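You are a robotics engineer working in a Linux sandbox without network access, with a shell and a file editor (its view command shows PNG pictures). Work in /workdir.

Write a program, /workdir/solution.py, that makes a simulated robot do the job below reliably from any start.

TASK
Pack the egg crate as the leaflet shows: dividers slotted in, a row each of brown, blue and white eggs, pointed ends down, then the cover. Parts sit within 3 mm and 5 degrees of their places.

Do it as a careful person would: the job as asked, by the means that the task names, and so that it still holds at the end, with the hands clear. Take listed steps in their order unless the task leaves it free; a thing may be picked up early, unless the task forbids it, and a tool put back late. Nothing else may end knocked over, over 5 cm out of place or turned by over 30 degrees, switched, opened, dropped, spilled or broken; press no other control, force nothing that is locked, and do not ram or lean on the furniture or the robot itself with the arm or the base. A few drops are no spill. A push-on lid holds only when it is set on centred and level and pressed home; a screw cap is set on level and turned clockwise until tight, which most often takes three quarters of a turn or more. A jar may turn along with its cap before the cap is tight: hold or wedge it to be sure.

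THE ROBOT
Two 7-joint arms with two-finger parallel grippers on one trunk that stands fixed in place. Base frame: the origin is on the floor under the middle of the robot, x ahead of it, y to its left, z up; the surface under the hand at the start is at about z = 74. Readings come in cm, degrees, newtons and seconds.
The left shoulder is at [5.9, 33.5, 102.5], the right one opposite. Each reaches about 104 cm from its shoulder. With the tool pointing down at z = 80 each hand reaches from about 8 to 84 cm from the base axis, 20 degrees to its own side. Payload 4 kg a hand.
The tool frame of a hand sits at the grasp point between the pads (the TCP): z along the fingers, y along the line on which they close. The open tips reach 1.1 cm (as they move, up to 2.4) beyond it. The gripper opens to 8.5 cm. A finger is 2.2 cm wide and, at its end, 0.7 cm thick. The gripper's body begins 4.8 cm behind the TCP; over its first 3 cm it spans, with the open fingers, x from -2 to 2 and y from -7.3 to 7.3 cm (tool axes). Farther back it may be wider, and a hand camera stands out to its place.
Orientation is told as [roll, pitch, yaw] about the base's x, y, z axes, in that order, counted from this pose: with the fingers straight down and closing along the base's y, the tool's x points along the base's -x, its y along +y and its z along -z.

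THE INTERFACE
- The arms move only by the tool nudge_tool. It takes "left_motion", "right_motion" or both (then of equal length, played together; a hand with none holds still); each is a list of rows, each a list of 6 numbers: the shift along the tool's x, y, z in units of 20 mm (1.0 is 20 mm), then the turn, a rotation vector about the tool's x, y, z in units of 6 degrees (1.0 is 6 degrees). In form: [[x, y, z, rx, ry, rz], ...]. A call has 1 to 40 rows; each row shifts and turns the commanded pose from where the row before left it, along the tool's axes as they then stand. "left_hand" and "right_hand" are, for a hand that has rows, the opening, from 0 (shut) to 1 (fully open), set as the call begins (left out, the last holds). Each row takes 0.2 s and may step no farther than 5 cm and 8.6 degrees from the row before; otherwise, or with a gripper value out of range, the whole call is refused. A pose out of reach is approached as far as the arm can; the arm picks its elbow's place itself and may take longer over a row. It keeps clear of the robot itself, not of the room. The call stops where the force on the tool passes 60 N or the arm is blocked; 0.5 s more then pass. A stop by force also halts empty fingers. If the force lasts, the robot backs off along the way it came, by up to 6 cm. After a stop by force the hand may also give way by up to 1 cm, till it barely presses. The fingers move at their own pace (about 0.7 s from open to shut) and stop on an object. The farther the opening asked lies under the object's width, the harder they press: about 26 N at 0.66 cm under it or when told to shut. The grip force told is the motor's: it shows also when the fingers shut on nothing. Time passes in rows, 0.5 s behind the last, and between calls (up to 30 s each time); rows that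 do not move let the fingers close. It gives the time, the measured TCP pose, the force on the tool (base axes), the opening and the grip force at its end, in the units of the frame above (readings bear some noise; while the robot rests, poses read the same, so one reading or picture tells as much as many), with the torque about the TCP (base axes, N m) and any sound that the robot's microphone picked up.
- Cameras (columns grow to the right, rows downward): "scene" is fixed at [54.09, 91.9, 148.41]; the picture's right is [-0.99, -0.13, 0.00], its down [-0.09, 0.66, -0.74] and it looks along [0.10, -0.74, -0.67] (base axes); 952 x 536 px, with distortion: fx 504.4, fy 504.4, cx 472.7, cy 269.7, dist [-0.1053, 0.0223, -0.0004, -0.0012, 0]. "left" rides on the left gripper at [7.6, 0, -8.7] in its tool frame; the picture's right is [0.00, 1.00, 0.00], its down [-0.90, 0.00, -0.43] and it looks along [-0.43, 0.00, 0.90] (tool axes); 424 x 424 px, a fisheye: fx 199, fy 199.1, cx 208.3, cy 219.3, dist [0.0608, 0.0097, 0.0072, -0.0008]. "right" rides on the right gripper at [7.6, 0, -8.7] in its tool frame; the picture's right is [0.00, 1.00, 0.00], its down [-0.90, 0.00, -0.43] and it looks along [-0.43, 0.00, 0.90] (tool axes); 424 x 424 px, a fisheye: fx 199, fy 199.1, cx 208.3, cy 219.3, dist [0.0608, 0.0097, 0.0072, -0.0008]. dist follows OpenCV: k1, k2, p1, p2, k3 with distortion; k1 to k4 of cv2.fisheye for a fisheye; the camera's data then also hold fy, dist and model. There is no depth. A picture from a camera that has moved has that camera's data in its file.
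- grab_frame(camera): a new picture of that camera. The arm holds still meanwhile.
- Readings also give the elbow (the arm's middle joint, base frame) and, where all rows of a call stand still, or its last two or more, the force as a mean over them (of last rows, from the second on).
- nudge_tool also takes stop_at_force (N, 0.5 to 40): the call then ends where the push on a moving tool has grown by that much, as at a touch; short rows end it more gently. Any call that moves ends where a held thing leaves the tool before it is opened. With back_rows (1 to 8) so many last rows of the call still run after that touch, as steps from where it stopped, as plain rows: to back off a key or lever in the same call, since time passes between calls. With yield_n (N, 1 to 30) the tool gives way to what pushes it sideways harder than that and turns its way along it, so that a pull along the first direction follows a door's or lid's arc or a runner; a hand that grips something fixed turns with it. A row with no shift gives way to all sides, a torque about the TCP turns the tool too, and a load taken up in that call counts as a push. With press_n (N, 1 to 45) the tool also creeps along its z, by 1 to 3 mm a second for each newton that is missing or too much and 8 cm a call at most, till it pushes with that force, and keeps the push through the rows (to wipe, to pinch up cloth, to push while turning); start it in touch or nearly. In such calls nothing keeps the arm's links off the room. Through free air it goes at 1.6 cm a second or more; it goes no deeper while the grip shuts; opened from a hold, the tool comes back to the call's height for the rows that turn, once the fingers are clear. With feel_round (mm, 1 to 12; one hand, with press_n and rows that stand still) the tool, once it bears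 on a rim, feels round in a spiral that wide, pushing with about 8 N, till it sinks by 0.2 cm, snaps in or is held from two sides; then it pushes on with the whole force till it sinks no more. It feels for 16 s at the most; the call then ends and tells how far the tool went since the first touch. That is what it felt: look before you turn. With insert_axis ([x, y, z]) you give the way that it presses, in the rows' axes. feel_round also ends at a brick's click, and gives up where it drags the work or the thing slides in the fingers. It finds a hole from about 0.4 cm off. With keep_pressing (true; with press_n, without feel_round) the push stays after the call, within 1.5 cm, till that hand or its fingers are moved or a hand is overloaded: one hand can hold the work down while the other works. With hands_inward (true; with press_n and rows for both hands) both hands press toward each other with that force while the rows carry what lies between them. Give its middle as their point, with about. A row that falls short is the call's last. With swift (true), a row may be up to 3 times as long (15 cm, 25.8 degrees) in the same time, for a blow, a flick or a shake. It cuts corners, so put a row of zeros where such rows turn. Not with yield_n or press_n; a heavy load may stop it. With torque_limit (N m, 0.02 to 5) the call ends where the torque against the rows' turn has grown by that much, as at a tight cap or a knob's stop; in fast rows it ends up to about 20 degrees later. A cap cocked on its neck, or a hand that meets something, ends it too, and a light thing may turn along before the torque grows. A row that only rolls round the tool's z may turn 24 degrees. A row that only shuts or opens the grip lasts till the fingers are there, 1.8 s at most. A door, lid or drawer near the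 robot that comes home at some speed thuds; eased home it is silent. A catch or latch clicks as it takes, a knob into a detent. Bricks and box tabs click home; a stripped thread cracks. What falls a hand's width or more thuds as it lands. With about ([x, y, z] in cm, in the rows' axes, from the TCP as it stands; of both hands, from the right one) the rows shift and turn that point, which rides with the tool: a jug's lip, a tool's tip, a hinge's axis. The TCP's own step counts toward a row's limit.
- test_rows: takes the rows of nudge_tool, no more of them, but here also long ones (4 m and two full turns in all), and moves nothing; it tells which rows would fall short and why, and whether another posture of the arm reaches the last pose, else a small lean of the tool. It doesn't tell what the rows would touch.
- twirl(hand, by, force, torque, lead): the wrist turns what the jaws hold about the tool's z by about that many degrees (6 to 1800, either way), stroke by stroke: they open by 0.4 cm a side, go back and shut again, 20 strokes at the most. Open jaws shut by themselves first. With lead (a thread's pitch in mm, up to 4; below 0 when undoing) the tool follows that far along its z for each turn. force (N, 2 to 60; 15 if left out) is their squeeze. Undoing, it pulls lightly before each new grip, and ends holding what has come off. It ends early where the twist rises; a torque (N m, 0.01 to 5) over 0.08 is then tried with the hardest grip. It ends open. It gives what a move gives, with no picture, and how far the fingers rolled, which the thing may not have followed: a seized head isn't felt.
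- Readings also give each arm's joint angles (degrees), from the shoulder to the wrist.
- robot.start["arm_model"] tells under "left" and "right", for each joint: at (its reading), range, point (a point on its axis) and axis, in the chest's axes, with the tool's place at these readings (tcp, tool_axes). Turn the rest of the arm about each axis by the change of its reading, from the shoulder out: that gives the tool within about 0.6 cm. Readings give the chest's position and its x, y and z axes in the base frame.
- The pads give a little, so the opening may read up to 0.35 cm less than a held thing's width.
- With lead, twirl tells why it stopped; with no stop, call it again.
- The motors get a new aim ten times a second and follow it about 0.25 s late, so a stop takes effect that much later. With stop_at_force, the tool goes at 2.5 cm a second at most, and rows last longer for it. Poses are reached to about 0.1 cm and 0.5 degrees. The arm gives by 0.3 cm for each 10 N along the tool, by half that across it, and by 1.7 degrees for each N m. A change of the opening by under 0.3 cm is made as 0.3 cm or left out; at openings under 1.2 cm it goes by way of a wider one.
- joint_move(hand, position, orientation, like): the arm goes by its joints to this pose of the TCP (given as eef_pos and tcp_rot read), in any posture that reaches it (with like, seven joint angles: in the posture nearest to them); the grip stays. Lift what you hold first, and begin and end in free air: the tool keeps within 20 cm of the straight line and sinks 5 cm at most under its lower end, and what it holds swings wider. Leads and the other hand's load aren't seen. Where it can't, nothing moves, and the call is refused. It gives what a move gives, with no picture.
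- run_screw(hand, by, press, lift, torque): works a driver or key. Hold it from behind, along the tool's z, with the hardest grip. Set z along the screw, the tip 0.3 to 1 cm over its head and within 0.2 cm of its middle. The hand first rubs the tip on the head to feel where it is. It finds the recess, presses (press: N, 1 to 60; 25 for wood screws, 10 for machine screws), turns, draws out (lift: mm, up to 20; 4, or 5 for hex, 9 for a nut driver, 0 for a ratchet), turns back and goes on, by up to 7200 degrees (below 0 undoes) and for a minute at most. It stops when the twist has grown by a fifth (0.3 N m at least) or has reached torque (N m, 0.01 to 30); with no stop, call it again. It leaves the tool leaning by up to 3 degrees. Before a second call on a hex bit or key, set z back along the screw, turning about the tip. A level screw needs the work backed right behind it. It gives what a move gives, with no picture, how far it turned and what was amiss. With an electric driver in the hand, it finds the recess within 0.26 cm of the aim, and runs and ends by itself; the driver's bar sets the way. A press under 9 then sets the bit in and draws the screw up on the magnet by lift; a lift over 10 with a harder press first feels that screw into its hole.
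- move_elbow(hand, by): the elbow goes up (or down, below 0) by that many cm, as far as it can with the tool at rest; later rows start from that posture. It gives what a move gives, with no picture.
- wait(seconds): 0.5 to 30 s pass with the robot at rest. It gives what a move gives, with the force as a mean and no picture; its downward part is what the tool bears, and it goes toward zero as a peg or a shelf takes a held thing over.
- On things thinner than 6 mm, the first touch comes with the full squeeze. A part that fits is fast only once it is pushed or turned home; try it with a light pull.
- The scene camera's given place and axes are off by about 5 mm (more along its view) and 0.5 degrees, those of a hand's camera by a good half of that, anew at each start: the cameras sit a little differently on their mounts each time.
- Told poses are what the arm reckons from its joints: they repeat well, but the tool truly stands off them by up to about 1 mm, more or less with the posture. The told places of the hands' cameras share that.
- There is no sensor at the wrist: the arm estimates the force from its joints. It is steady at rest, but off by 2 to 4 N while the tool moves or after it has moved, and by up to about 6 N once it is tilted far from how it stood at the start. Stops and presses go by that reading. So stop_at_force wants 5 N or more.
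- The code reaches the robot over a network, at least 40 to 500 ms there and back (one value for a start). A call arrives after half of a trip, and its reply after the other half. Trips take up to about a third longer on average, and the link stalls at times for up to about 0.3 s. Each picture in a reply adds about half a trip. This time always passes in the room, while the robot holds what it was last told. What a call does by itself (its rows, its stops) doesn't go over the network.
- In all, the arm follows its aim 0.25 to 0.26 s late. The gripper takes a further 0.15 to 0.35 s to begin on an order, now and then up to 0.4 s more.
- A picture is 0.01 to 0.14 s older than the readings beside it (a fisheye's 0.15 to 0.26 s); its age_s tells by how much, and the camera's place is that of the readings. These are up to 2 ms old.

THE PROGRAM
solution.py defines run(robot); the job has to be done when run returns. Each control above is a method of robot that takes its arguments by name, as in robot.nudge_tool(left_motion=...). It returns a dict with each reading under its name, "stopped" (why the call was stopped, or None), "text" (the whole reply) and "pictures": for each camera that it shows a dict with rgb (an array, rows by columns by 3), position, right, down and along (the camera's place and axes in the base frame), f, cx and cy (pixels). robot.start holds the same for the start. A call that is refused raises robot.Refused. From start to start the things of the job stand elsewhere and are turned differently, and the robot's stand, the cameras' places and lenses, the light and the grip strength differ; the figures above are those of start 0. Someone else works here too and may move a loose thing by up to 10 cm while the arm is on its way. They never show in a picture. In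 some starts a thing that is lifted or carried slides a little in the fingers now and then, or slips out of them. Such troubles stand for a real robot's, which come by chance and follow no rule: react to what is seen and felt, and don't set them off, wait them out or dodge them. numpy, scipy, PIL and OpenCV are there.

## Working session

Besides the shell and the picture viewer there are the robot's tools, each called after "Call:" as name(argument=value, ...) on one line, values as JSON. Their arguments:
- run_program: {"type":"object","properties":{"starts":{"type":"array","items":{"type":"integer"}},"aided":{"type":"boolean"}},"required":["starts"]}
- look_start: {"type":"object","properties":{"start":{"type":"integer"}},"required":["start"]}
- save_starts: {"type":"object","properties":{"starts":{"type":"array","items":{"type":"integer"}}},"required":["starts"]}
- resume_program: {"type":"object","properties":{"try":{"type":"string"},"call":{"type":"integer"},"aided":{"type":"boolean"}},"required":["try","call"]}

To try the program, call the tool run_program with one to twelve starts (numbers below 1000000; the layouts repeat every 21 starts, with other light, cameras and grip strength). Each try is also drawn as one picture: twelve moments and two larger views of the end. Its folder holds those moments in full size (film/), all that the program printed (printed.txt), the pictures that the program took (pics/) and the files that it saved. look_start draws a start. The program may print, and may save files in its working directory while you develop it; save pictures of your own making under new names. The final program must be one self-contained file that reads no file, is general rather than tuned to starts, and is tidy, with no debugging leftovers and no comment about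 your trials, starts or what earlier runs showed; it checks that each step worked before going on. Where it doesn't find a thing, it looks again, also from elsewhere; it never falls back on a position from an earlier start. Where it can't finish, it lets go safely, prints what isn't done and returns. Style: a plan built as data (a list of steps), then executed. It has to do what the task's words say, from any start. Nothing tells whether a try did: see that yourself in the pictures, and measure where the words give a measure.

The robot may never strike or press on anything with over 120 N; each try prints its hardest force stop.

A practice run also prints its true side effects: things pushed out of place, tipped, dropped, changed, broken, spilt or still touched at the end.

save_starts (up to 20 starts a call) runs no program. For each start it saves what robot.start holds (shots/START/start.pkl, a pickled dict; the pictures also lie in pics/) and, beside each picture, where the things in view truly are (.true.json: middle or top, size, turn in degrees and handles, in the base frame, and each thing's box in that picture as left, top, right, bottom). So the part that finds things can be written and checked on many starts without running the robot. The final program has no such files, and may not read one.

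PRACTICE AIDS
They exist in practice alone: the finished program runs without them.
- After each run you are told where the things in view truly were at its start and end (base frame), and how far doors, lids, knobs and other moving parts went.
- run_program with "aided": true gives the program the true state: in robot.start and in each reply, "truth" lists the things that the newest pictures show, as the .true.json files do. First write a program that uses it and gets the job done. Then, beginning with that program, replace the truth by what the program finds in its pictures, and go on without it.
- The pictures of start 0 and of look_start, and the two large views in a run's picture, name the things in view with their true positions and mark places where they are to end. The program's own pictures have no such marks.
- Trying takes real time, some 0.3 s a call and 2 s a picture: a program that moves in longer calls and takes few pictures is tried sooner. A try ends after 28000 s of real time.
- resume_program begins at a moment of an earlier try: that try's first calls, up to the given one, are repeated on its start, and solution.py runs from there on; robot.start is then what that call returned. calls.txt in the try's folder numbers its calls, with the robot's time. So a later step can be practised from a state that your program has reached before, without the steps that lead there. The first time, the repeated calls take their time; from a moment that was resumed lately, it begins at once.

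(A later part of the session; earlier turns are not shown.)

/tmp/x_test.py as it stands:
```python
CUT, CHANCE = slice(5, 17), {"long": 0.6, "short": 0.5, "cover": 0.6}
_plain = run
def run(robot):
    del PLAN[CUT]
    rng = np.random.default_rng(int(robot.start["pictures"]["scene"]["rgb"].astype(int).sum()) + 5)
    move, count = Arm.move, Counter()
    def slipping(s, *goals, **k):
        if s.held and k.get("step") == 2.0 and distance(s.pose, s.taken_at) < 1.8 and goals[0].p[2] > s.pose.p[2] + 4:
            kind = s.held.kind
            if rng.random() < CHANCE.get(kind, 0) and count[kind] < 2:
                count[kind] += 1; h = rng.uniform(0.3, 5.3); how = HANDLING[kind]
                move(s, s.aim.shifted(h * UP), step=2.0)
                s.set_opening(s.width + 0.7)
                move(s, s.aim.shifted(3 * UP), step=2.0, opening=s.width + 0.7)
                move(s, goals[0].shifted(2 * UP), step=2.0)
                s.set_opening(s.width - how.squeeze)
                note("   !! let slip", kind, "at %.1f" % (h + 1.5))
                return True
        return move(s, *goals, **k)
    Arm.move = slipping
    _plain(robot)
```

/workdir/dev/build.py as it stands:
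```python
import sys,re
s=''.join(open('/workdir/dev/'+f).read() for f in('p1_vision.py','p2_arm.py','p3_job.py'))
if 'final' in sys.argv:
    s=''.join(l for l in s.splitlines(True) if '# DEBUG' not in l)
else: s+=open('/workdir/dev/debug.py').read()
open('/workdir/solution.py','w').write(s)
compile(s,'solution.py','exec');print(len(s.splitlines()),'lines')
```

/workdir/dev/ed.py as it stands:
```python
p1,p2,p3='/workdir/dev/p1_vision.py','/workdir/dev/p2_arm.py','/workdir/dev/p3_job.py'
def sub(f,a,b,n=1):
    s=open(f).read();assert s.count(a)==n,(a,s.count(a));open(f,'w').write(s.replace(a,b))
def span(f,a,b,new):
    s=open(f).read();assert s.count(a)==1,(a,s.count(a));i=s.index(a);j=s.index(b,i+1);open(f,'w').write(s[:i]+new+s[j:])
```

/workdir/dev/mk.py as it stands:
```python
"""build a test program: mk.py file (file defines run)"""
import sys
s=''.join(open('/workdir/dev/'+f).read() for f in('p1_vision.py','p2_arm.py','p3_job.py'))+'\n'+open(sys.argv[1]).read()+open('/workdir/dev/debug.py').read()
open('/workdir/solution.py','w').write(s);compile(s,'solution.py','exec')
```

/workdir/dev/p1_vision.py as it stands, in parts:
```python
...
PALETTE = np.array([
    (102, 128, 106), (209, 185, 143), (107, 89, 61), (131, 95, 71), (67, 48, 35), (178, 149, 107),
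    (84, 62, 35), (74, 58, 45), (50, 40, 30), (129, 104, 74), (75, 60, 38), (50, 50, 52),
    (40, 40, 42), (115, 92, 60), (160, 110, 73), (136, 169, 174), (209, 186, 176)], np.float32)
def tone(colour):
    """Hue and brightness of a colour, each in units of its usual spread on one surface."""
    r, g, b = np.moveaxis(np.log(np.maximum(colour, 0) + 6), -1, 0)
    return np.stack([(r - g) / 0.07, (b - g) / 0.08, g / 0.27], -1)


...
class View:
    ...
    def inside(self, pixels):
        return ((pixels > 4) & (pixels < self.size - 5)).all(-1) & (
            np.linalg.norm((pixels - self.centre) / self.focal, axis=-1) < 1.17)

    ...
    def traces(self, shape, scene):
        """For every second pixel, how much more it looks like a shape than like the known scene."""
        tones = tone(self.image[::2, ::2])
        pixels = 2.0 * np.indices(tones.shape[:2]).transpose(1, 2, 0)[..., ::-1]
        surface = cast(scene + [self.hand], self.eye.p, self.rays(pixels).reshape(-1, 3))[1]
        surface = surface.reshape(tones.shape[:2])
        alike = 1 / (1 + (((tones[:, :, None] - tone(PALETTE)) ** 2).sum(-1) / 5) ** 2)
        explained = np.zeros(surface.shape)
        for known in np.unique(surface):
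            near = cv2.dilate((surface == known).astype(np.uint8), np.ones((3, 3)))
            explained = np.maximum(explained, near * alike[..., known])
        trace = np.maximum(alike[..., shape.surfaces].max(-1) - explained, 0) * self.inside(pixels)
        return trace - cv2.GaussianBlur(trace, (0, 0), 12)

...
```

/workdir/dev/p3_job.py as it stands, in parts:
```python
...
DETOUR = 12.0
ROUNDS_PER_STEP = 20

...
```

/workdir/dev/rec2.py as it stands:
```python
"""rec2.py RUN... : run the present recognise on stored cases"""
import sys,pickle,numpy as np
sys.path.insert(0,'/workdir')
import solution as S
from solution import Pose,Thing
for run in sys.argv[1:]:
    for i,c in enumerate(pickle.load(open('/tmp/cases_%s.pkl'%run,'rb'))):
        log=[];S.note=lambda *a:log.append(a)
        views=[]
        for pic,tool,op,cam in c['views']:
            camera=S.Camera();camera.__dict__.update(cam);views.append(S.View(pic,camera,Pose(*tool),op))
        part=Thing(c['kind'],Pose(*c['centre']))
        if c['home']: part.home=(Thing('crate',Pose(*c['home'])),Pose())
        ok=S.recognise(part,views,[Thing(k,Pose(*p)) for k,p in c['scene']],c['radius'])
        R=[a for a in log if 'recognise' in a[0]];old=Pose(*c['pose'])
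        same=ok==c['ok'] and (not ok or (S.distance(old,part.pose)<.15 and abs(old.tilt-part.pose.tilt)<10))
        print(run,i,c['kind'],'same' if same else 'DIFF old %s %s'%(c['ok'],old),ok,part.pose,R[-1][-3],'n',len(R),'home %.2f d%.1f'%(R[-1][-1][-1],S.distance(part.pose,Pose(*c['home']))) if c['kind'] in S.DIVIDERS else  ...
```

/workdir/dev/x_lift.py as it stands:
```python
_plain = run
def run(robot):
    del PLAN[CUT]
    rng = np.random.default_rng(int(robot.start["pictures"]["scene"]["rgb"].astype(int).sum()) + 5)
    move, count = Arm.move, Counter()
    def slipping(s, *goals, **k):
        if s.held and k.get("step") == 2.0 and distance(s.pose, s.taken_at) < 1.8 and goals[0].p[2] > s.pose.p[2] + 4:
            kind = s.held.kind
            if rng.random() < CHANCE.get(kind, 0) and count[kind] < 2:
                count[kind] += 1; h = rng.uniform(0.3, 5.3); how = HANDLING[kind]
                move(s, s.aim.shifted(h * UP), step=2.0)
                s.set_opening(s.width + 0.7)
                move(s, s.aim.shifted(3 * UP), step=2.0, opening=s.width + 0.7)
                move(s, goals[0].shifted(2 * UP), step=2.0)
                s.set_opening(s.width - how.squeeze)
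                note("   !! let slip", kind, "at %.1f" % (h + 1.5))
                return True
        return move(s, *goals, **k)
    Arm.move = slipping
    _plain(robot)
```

```bash
cd /workdir/dev; grep "home 0.35" /tmp/r.txt | cut -c1-140; python3 - <<'E'
from ed import *
sub(p1,'''        alike = 1 / (1 + (((tones[:, :, None] - tone(PALETTE)) ** 2).sum(-1) / 5) ** 2)
        explained = np.zeros(surface.shape)
        for known in np.unique(surface):
            near = cv2.dilate((surface == known).astype(np.uint8), np.ones((3, 3)))
            explained = np.maximum(explained, near * alike[..., known])
        trace = np.maximum(alike[..., shape.surfaces].max(-1) - explained, 0) * self.inside(pixels)
''','''        inside, explained = self.inside(pixels), np.zeros(surface.shape)

        def alike(choices):
            return 1 / (1 + (((tones[:, :, None] - choices) ** 2).sum(-1).min(-1) / 5) ** 2)

        for known in np.unique(surface[inside]):
            area, looks = (surface == known) & inside, [tone(PALETTE[known])]
            if known == TRAY_SIDE:
                looks.append(np.median(tones[area], axis=0))
            near = cv2.dilate(area.astype(np.uint8), np.ones((3, 3)))
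            explained = np.maximum(explained, near * alike(looks))
        trace = np.maximum(alike(tone(PALETTE[shape.surfaces])) - explained, 0) * inside
''')
E
cd ..; python3 dev/build.py; export OMP_NUM_THREADS=1 OPENBLAS_NUM_THREADS=1
(timeout 560 python3 dev/rec2.py 032_start16 032_start9 032_start14 > /tmp/r1.txt 2>&1 &
timeout 560 python3 dev/rec2.py 032_start17 032_start12 032_start10 027_start13 027_start18 027_start20 027_start1 027_start5 > /tmp/r2.txt 2>&1; wait); cat /tmp/r1.txt /tmp/r2.txt > /tmp/rb.txt; grep -c same /tmp/rb.txt; grep -v same /tmp/rb.txt | grep -v "True <45\.[789]" | cut -c10-160;  grep -E "^032_start16 (1|3|7) " /tmp/rb.txt | cut -c10-160; grep -v " n 1 " /tmp/rb.txt | cut -c10-120
```

```text
032_start9 0 short same True <59.55 -12.90 75.24 y-85.5 t3.3> score 0.45 n 1 home 0.35 d11.4
1945 lines
67
16 7 short DIFF old True <61.48 -18.71 74.40 y-103.9 t89.9> True <61.43 -18.65 76.12 y-103.4 t125.2> score 0.37 n 2 home 0.25 d22.7
16 13 short DIFF old True <91.50 29.50 77.75 y-111.7 t123.0> True <87.98 16.18 78.70 y-98.9 t89.6> score 0.27 n 1 home -0.03 d46.1
16 14 short DIFF old False <45.79 -2.18 75.72 y-96.0 t0.0> True <71.39 13.77 80.22 y-152.2 t59.1> score 0.32 n 2 home -0.03 d30.5
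9 0 short DIFF old True <59.55 -12.90 75.24 y-85.5 t3.3> True <48.80 -9.29 75.76 y-89.6 t0.6> score 0.35 n 1 home 0.35 d0.1
14 2 short DIFF old True <59.92 -15.75 75.25 y-87.9 t54.7> True <50.08 -11.96 75.82 y-79.7 t0.7> score 0.47 n 1 home 0.47 d0.1
17 2 short DIFF old True <61.31 -10.22 74.17 y-95.0 t90.0> True <48.62 1.29 75.74 y-90.4 t0.3> score 0.41 n 1 home 0.41 d0.1
16 1 short DIFF old True <63.46 -11.04 74.42 y-105.1 t89.9> True <45.81 -2.38 75.72 y-96.0 t1.3> score 0.52 n 1 home 0.52 d0.2
16 3 short DIFF old True <63.45 -11.03 74.43 y-105.7 t90.1> True <45.82 -2.39 75.77 y-96.0 t1.2> score 0.50 n 1 home 0.50 d0.2
16 7 short DIFF old True <61.48 -18.71 74.40 y-103.9 t89.9> True <61.43 -18.65 76.12 y-103.4 t125.2> score 0.37 n 2 home 0.25 d22.7
16 7 short DIFF old True <61.48 -18.71 74.40 y-103.9 t89.9> True <61.43 -18.65 76.12 y-103.4 t125.2> score 0.37
16 14 short DIFF old False <45.79 -2.18 75.72 y-96.0 t0.0> True <71.39 13.77 80.22 y-152.2 t59.1> score 0.32 n 
16 27 short same False <90.50 27.24 80.38 y-111.2 t57.5> score 0.11 n 4 home -0.03 d53.7
```

```bash
cd /workdir/dev; sed -i 's/sum()) + 5)/sum()) + 6)/' x_lift.py; (echo 'CUT, CHANCE = slice(0, 0), {"long": 0.4, "short": 0.45, "cover": 0.4, "brown": 0.2, "blue": 0.2, "white": 0.25}'; cat x_lift.py) > /tmp/x_test.py; python3 mk.py /tmp/x_test.py; cat > brief.sh <<'E'
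#!/bin/bash
# brief.sh PREFIX : one line of events a try
for d in /workdir/runs/$1_*; do echo "== ${d##*start}: $(grep -E "let slip|PRINT|left the tool|dragged|hand over|Error" $d/notes.txt | sed -E 's/.*let slip (\w+) at/[\1/; s/PRINT [a-z0-9 ]*: it (is |has )?//; s/.*left the tool.*/[natural/; s/.*dragged.*/drag/; s/.*hand over.*/handover/' | grep -v "not in the hand" | tr '\n' ';' | cut -c1-460)"; done
E
chmod +x brief.sh
```

```text
(no output)
```

Call:
run_program(starts=[16,9,0,3,8,13])

```text
start 16: the program ran to its end; ended at 967 s after 503 calls; force stops 0; side effects: none; picture: runs/033_start16/film.png
truly, at the start (base frame, cm): egg crate middle [69.5, 16.5, 75.7], turned -88.0 degrees; long divider middle [45.4, 33.2, 75.7], turned -90.0 degrees; long divider middle [48.8, 33.2, 75.7], turned -90.0 degrees; short divider middle [46.1, -2.2, 75.7], turned -96.0 degrees; short divider middle [49.5, -2.5, 75.7], turned -96.0 degrees; short divider middle [52.9, -2.9, 75.7], turned -96.0 degrees; white egg middle [68.5, -26.3, 77.4], turned -105.0 degrees; white egg middle [67.1, -6.1, 77.4], turned -105.0 degrees; white egg middle [76.3, -21.7, 77.4], turned -105.0 degrees; white egg middle [71.7, -13.9, 77.4], turned -105.0 degrees; blue egg middle [63.9, -18.5, 77.4], turned -105.0 degrees; blue egg middle [74.7, -27.9, 77.4], turned -105.0 degrees; blue egg middle [73.3, -7.8, 77.4], turned -105.0 degrees; blue egg middle [77.9, -15.6, 77.4], turned -105.0 degrees; brown egg middle [70.1, -20.1, 77.4], turned -105.0 degrees; brown egg middle [65.5, -12.3, 77.4], turned -105.0 degrees
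truly, at the end (base frame, cm): egg crate middle [69.4, 16.4, 75.7], turned -88.0 degrees; long divider middle [66.7, 16.3, 76.5], turned -88.0 degrees; long divider middle [72.3, 16.5, 76.5], turned -88.0 degrees; short divider middle [69.3, 22.0, 76.5], turned 2.0 degrees; short divider middle [69.4, 16.4, 76.5], turned 2.0 degrees; short divider middle [69.6, 10.8, 76.5], turned 2.0 degrees; white egg middle [64.1, 7.8, 77.4], turned -54.0 degrees; white egg middle [63.6, 24.6, 77.4], turned -122.0 degrees; white egg middle [63.9, 13.4, 77.4], turned -77.0 degrees; white egg middle [63.8, 19.0, 77.4], turned -122.0 degrees; blue egg middle [69.6, 13.6, 77.4], turned -72.0 degrees; blue egg middle [69.7, 8.0, 77.4], turned -77.0 degrees; blue egg middle [69.2, 24.8, 77.4], turned -99.0 degrees; blue egg middle [69.4, 19.2, 77.4], turned -88.0 degrees; brown egg middle [75.1, 13.8, 77.4], turned -88.0 degrees; brown egg middle [75.0, 19.4, 77.4], turned -99.0 degrees

start 9: the program ran to its end; ended at 1259 s after 720 calls; force stops 0; side effects: none; picture: runs/033_start9/film.png
truly, at the start (base frame, cm): egg crate middle [68.3, 14.3, 75.7], turned -89.0 degrees; long divider middle [45.4, 29.9, 75.7], turned -89.0 degrees; long divider middle [48.8, 30.0, 75.7], turned -89.0 degrees; short divider middle [45.2, -9.3, 75.7], turned -90.0 degrees; short divider middle [48.6, -9.3, 75.7], turned -90.0 degrees; short divider middle [52.0, -9.3, 75.7], turned -90.0 degrees; white egg middle [70.3, -25.3, 77.4], turned -84.0 degrees; white egg middle [62.0, -6.9, 77.4], turned -84.0 degrees; white egg middle [76.0, -18.3, 77.4], turned -84.0 degrees; white egg middle [69.0, -12.6, 77.4], turned -84.0 degrees; blue egg middle [63.3, -19.6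, 77.4], turned -84.0 degrees; blue egg middle [76.7, -24.7, 77.4], turned -84.0 degrees; blue egg middle [68.4, -6.2, 77.4], turned -84.0 degrees; blue egg middle [75.4, -12.0, 77.4], turned -84.0 degrees; brown egg middle [69.6, -19.0, 77.4], turned -84.0 degrees; brown egg middle [62.6, -13.2, 77.4], turned -84.0 degrees
truly, at the end (base frame, cm): egg crate middle [68.4, 14.2, 75.7], turned -88.0 degrees; long divider middle [65.6, 14.1, 76.5], turned -88.0 degrees; long divider middle [71.2, 14.3, 76.5], turned -88.0 degrees; short divider middle [68.6, 8.6, 76.5], turned 2.0 degrees; short divider middle [68.2, 19.8, 76.5], turned 2.0 degrees; short divider middle [68.4, 14.2, 76.5], turned 2.0 degrees; white egg middle [63.0, 5.6, 77.4], turned -44.0 degrees; white egg middle [62.6, 22.4, 77.4], turned -100.0 degrees; white egg middle [62.9, 11.2, 77.4], turned -41.0 degrees; white egg middle [62.7, 16.8, 77.4], turned -100.0 degrees; blue egg middle [68.5, 11.4, 77.4], turned -44.0 degrees; blue egg middle [68.6, 5.8, 77.4], turned -10.0 degrees; blue egg middle [68.2, 22.6, 77.4], turned -100.0 degrees; blue egg middle [68.3, 17.0, 77.4], turned -88.0 degrees; brown egg middle [74.1, 11.5, 77.4], turned -77.0 degrees; brown egg middle [73.9, 17.1, 77.4], turned -55.0 degrees

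start 0: the program ran to its end; ended at 886 s after 481 calls; force stops 0; side effects: none; picture: runs/033_start0/film.png
truly, at the start (base frame, cm): egg crate middle [70.8, 15.0, 75.7], turned -101.0 degrees; long divider middle [48.8, 28.7, 75.7], turned -67.0 degrees; long divider middle [51.9, 30.0, 75.7], turned -67.0 degrees; short divider middle [49.4, -10.1, 75.7], turned -91.0 degrees; short divider middle [52.8, -10.1, 75.7], turned -91.0 degrees; short divider middle [56.2, -10.2, 75.7], turned -91.0 degrees; white egg middle [70.5, -29.6, 77.4], turned -98.0 degrees; white egg middle [66.8, -9.7, 77.4], turned -98.0 degrees; white egg middle [77.7, -24.1, 77.4], turned -98.0 degrees; white egg middle [72.3, -16.9, 77.4], turned -98.0 degrees; blue egg middle [65.1, -22.4, 77.4], turned -98.0 degrees; blue egg middle [76.9, -30.4, 77.4], turned -98.0 degrees; blue egg middle [73.1, -10.5, 77.4], turned -98.0 degrees; blue egg middle [78.6, -17.7, 77.4], turned -98.0 degrees; brown egg middle [71.4, -23.2, 77.4], turned -98.0 degrees; brown egg middle [65.9, -16.0, 77.4], turned -98.0 degrees
truly, at the end (base frame, cm): egg crate middle [70.9, 15.0, 75.7], turned -101.0 degrees; long divider middle [68.1, 15.5, 76.5], turned -101.0 degrees; long divider middle [73.6, 14.4, 76.5], turned -101.0 degrees; short divider middle [72.0, 20.5, 76.5], turned -11.0 degrees; short divider middle [70.9, 15.0, 76.5], turned -11.0 degrees; short divider middle [69.8, 9.5, 76.5], turned -11.0 degrees; white egg middle [63.7, 7.9, 77.4], turned -68.0 degrees; white egg middle [67.0, 24.3, 77.4], turned -113.0 degrees; white egg middle [64.8, 13.4, 77.4], turned -68.0 degrees; white egg middle [65.9, 18.9, 77.4], turned -113.0 degrees; blue egg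 middle [70.3, 12.3, 77.4], turned -68.0 degrees; blue egg middle [69.2, 6.8, 77.4], turned -90.0 degrees; blue egg middle [72.5, 23.2, 77.4], turned -113.0 degrees; blue egg middle [71.4, 17.7, 77.4], turned -45.0 degrees; brown egg middle [75.8, 11.1, 77.4], turned -90.0 degrees; brown egg middle [76.9, 16.6, 77.4], turned -113.0 degrees

start 3: the program ran to its end; ended at 902 s after 489 calls; force stops 0; side effects: none; picture: runs/033_start3/film.png
truly, at the start (base frame, cm): egg crate middle [72.8, 13.6, 75.7], turned -82.0 degrees; long divider middle [49.7, 30.5, 75.7], turned -107.0 degrees; long divider middle [52.9, 29.5, 75.7], turned -107.0 degrees; short divider middle [47.5, -4.9, 75.7], turned -79.0 degrees; short divider middle [50.9, -4.2, 75.7], turned -79.0 degrees; short divider middle [54.2, -3.6, 75.7], turned -79.0 degrees; white egg middle [71.1, -28.1, 77.4], turned -88.0 degrees; white egg middle [63.9, -9.1, 77.4], turned -88.0 degrees; white egg middle [77.3, -21.4, 77.4], turned -88.0 degrees; white egg middle [70.6, -15.3, 77.4], turned -88.0 degrees; blue egg middle [64.5, -21.9, 77.4], turned -88.0 degrees; blue egg middle [77.5, -27.8, 77.4], turned -88.0 degrees; blue egg middle [70.3, -8.9, 77.4], turned -88.0 degrees; blue egg middle [77.0, -15.0, 77.4], turned -88.0 degrees; brown egg middle [70.9, -21.7, 77.4], turned -88.0 degrees; brown egg middle [64.2, -15.5, 77.4], turned -88.0 degrees
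truly, at the end (base frame, cm): egg crate middle [73.2, 13.6, 75.7], turned -82.0 degrees; long divider middle [76.0, 14.0, 76.5], turned 98.0 degrees; long divider middle [70.5, 13.1, 76.5], turned 98.0 degrees; short divider middle [74.0, 8.0, 76.5], turned 8.0 degrees; short divider middle [73.2, 13.5, 76.5], turned 8.0 degrees; short divider middle [72.4, 19.1, 76.5], turned 8.0 degrees; white egg middle [68.9, 4.4, 77.4], turned -36.0 degrees; white egg middle [66.5, 21.1, 77.4], turned -82.0 degrees; white egg middle [68.1, 10.0, 77.4], turned -48.0 degrees; white egg middle [67.3, 15.5, 77.4], turned -83.0 degrees; blue egg middle [73.6, 10.8, 77.4], turned -76.0 degrees; blue egg middle [74.4, 5.2, 77.4], turned -69.0 degrees; blue egg middle [72.0, 21.9, 77.4], turned -93.0 degrees; blue egg middle [72.8, 16.3, 77.4], turned -82.0 degrees; brown egg middle [79.2, 11.6, 77.4], turned -93.0 degrees; brown egg middle [78.4, 17.1, 77.4], turned -81.0 degrees

start 8: the program ran to its end; ended at 1223 s after 645 calls; force stops 0; side effects: none; picture: runs/033_start8/film.png
truly, at the start (base frame, cm): egg crate middle [70.9, 12.6, 75.7], turned -83.0 degrees; long divider middle [47.8, 37.0, 75.7], turned -94.0 degrees; long divider middle [51.2, 36.7, 75.7], turned -94.0 degrees; short divider middle [47.7, 0.4, 75.7], turned -99.0 degrees; short divider middle [51.0, -0.2, 75.7], turned -99.0 degrees; short divider middle [54.4, -0.7, 75.7], turned -99.0 degrees; white egg middle [69.8, -28.8, 77.4], turned -90.0 degrees; white egg middle [63.3, -9.6, 77.4], turned -90.0 degrees; white egg middle [76.2, -22.3, 77.4], turned -90.0 degrees; white egg middle [69.7, -16.0, 77.4], turned -90.0 degrees; blue egg middle [63.4, -22.4, 77.4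], turned -90.0 degrees; blue egg middle [76.2, -28.7, 77.4], turned -90.0 degrees; blue egg middle [69.7, -9.6, 77.4], turned -90.0 degrees; blue egg middle [76.1, -15.9, 77.4], turned -90.0 degrees; brown egg middle [69.8, -22.4, 77.4], turned -90.0 degrees; brown egg middle [63.3, -16.0, 77.4], turned -90.0 degrees
truly, at the end (base frame, cm): egg crate middle [71.0, 12.6, 75.7], turned -83.0 degrees; long divider middle [73.8, 12.9, 76.5], turned 97.0 degrees; long divider middle [68.2, 12.3, 76.5], turned 97.0 degrees; short divider middle [70.4, 18.1, 76.5], turned 7.0 degrees; short divider middle [71.0, 12.5, 76.5], turned 7.0 degrees; short divider middle [71.7, 7.0, 76.5], turned 7.0 degrees; white egg middle [66.4, 3.6, 77.4], turned 49.0 degrees; white egg middle [64.5, 20.3, 77.4], turned -95.0 degrees; white egg middle [65.8, 9.2, 77.4], turned -72.0 degrees; white egg middle [65.2, 14.7, 77.4], turned -50.0 degrees; blue egg middle [71.3, 9.8, 77.4], turned 22.0 degrees; blue egg middle [72.0, 4.2, 77.4], turned -71.0 degrees; blue egg middle [70.1, 20.9, 77.4], turned -85.0 degrees; blue egg middle [70.7, 15.4, 77.4], turned -80.0 degrees; brown egg middle [76.9, 10.4, 77.4], turned 40.0 degrees; brown egg middle [76.3, 16.0, 77.4], turned -72.0 degrees

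start 13: the program ran to its end; ended at 919 s after 490 calls; force stops 0; side effects: none; picture: runs/033_start13/film.png
truly, at the start (base frame, cm): egg crate middle [68.8, 16.4, 75.7], turned -81.0 degrees; long divider middle [47.3, 40.4, 75.7], turned -99.0 degrees; long divider middle [50.6, 39.8, 75.7], turned -99.0 degrees; short divider middle [48.9, -9.9, 75.7], turned -85.0 degrees; short divider middle [52.3, -9.6, 75.7], turned -85.0 degrees; short divider middle [55.7, -9.3, 75.7], turned -85.0 degrees; white egg middle [69.8, -27.4, 77.4], turned -94.0 degrees; white egg middle [64.7, -7.8, 77.4], turned -94.0 degrees; white egg middle [76.6, -21.4, 77.4], turned -94.0 degrees; white egg middle [70.7, -14.6, 77.4], turned -94.0 degrees; blue egg middle [63.9, -20.6, 77.4], turned -94.0 degrees; blue egg middle [76.2, -27.8, 77.4], turned -94.0 degrees; blue egg middle [71.1, -8.2, 77.4], turned -94.0 degrees; blue egg middle [77.1, -15.0, 77.4], turned -94.0 degrees; brown egg middle [70.3, -21.0, 77.4], turned -94.0 degrees; brown egg middle [64.3, -14.2, 77.4], turned -94.0 degrees
truly, at the end (base frame, cm): egg crate middle [68.7, 16.5, 75.7], turned -81.0 degrees; long divider middle [71.5, 16.9, 76.5], turned 99.0 degrees; long divider middle [65.9, 16.0, 76.5], turned 99.0 degrees; short divider middle [69.6, 11.0, 76.5], turned 9.0 degrees; short divider middle [68.7, 16.5, 76.5], turned 9.0 degrees; short divider middle [67.7, 22.0, 76.5], turned 9.0 degrees; white egg middle [64.5, 7.3, 77.4], turned -47.0 degrees; white egg middle [61.8, 23.8, 77.4], turned -99.0 degrees; white egg middle [63.6, 12.8, 77.4], turned -47.0 degrees; white egg middle [62.7, 18.3, 77.4], turned -47.0 degrees; blue egg middle [69.1,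 13.7, 77.4], turned -92.0 degrees; blue egg middle [70.0, 8.2, 77.4], turned -69.0 degrees; blue egg middle [67.3, 24.7, 77.4], turned -82.0 degrees; blue egg middle [68.2, 19.2, 77.4], turned -69.0 degrees; brown egg middle [74.6, 14.6, 77.4], turned -92.0 degrees; brown egg middle [73.7, 20.1, 77.4], turned -75.0 degrees
```

```bash
cd /workdir; dev/brief.sh 033; for r in runs/033_*; do grep "sits cover" $r/notes.txt | tail -1; done; python3 dev/build.py final; python3 dev/lint.py | grep -v _SIDE; cp solution.py dev/final_b.py; md5sum solution.py
```

```text
== 0: [short 6.4;[short 4.0;[brown 2.2;[blue 2.3;PRINT The crate is packed.;
== 13: [short 4.5;[short 3.5;[white 3.8;[white 4.4;PRINT The crate is packed.;
== 16: [short 2.8;[short 2.9;[brown 5.2;[blue 2.4;[blue 3.2;PRINT The crate is packed.;
== 3: [short 5.6;not as expected;[white 4.3;[cover 5.0;PRINT The crate is packed.;
== 8: [long 2.1;[long 4.4;[brown 3.5;[brown 5.8;[blue 2.8;[white 3.1;[white 6.5;does not sit well;[cover 4.2;[cover 6.2;PRINT The crate is packed.;
== 9: [long 3.5;[long 6.4;[short 6.2;[short 2.5;[brown 5.7;[brown 6.7;PRINT brown egg 2: the right arm does not get there;PRINT brown egg 2: the right arm does not get there;PRINT brown egg 2: the right arm does not get there;PRINT brown egg 2: the right arm does not get there;PRINT brown egg 2: the right arm does not get there;[blue 2.0;[blue 4.4;[white 3.5;[white 2.3;PRINT The crate is packed.;
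   sits cover <-0.02 -0.02 0.04 y-0.1 t0.8> 0.86/1772
   sits cover <0.07 -0.06 0.01 y0.0 t0.6> 0.87/1749
   sits cover <-0.00 0.03 -0.01 y0.2 t0.4> 0.82/1761
   sits cover <-0.03 0.07 0.03 y-0.0 t0.1> 0.81/1899
   sits cover <-0.01 0.03 -0.07 y-0.0 t0.4> 0.77/1815
   sits cover <-0.04 0.05 0.04 y-0.0 t0.6> 0.83/1716
1859 lines
unused const _
outline unused {'eye'}
[]
221982d4de8e3c91a2bc5412f36bd83d  solution.py
```

```bash
cd /workdir; n=$(grep -n "does not get there" runs/033_start9/notes.txt | head -1 | cut -d: -f1); sed -n "$((n-12)),$((n+34))p" runs/033_start9/notes.txt | grep -E "option|\.\. call|PRINT|recognise|joint|rest" | cut -c1-215 | awk '!s[substr($0,1,10) substr($0,16,80)]++' | head -22; grep -c "STEP brown egg 2" runs/033_start9/notes.txt
```

```text
   recognise brown <62.78 -13.87 78.53 y-160.3 t163.8> score 0.74 <62.69 -13.89 77.56 y0.8 t70.7> [0.29 0.46 0.74 0.46 0.22 0.22 0.45 0.46 0.42 0.41 0.42 0.35]
   option 13.68 right turn 285 grip 5.5 <-1.08 0.00 1.14 y0.0 t120.0> (5.5, True) <62.43 -14.63 78.93 y-81.7 t162.9>
   .. call 284 right hand out of reach, approached as far as the arm can: row 8 (row 8: joint 7 at its end (1 is at the shoulder); short by 1.0 cm and 7.0 degrees)
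   .. call 285 right hand out of reach, approached as far as the arm can: row 1 (row 1: joint 7 at its end (1 is at the shoulder); short by 1.1 cm and 7.0 degrees)
PRINT brown egg 2: the right arm does not get there
   option 14.59 right turn 345 grip 5.5 <-1.08 0.00 1.14 y0.0 t120.0> (5.5, True) <62.71 -14.61 78.96 y-89.3 t169.3>
   option 16.68 right turn 15 grip 5.5 <-1.08 0.00 1.14 y0.0 t120.0> (5.5, True) <62.43 -14.63 78.93 y-81.7 t162.9>
   option 20.16 left turn 0 grip 6.5 <-1.26 0.00 0.94 y0.0 t110.0> (5.5, False) <62.38 -14.38 79.03 y-84.1 t166.2>
   !! joint move from [40.8, 34.9, 97.9, 118.7, 116.9, -65.5, -97.8]
   !! joint move to [-66.1, 13.5, -49.2, 115.8, 3.5, 31.5, 17.3]
13
```

```bash
cd /workdir; sed -i 's/^ROUNDS_PER_STEP = 20/ROUNDS_PER_STEP = 30/' dev/p3_job.py; python3 dev/build.py final; python3 dev/lint.py | grep -v _SIDE; cp solution.py dev/final_b.py; md5sum solution.py; grep -n "ROUNDS_PER_STEP =" solution.py; ls runs | grep -c start63
```

```text
1859 lines
unused const _
outline unused {'eye'}
[]
8499ddddbcbd203489eddf9727fa3ad8  solution.py
1051:ROUNDS_PER_STEP = 30
0
```

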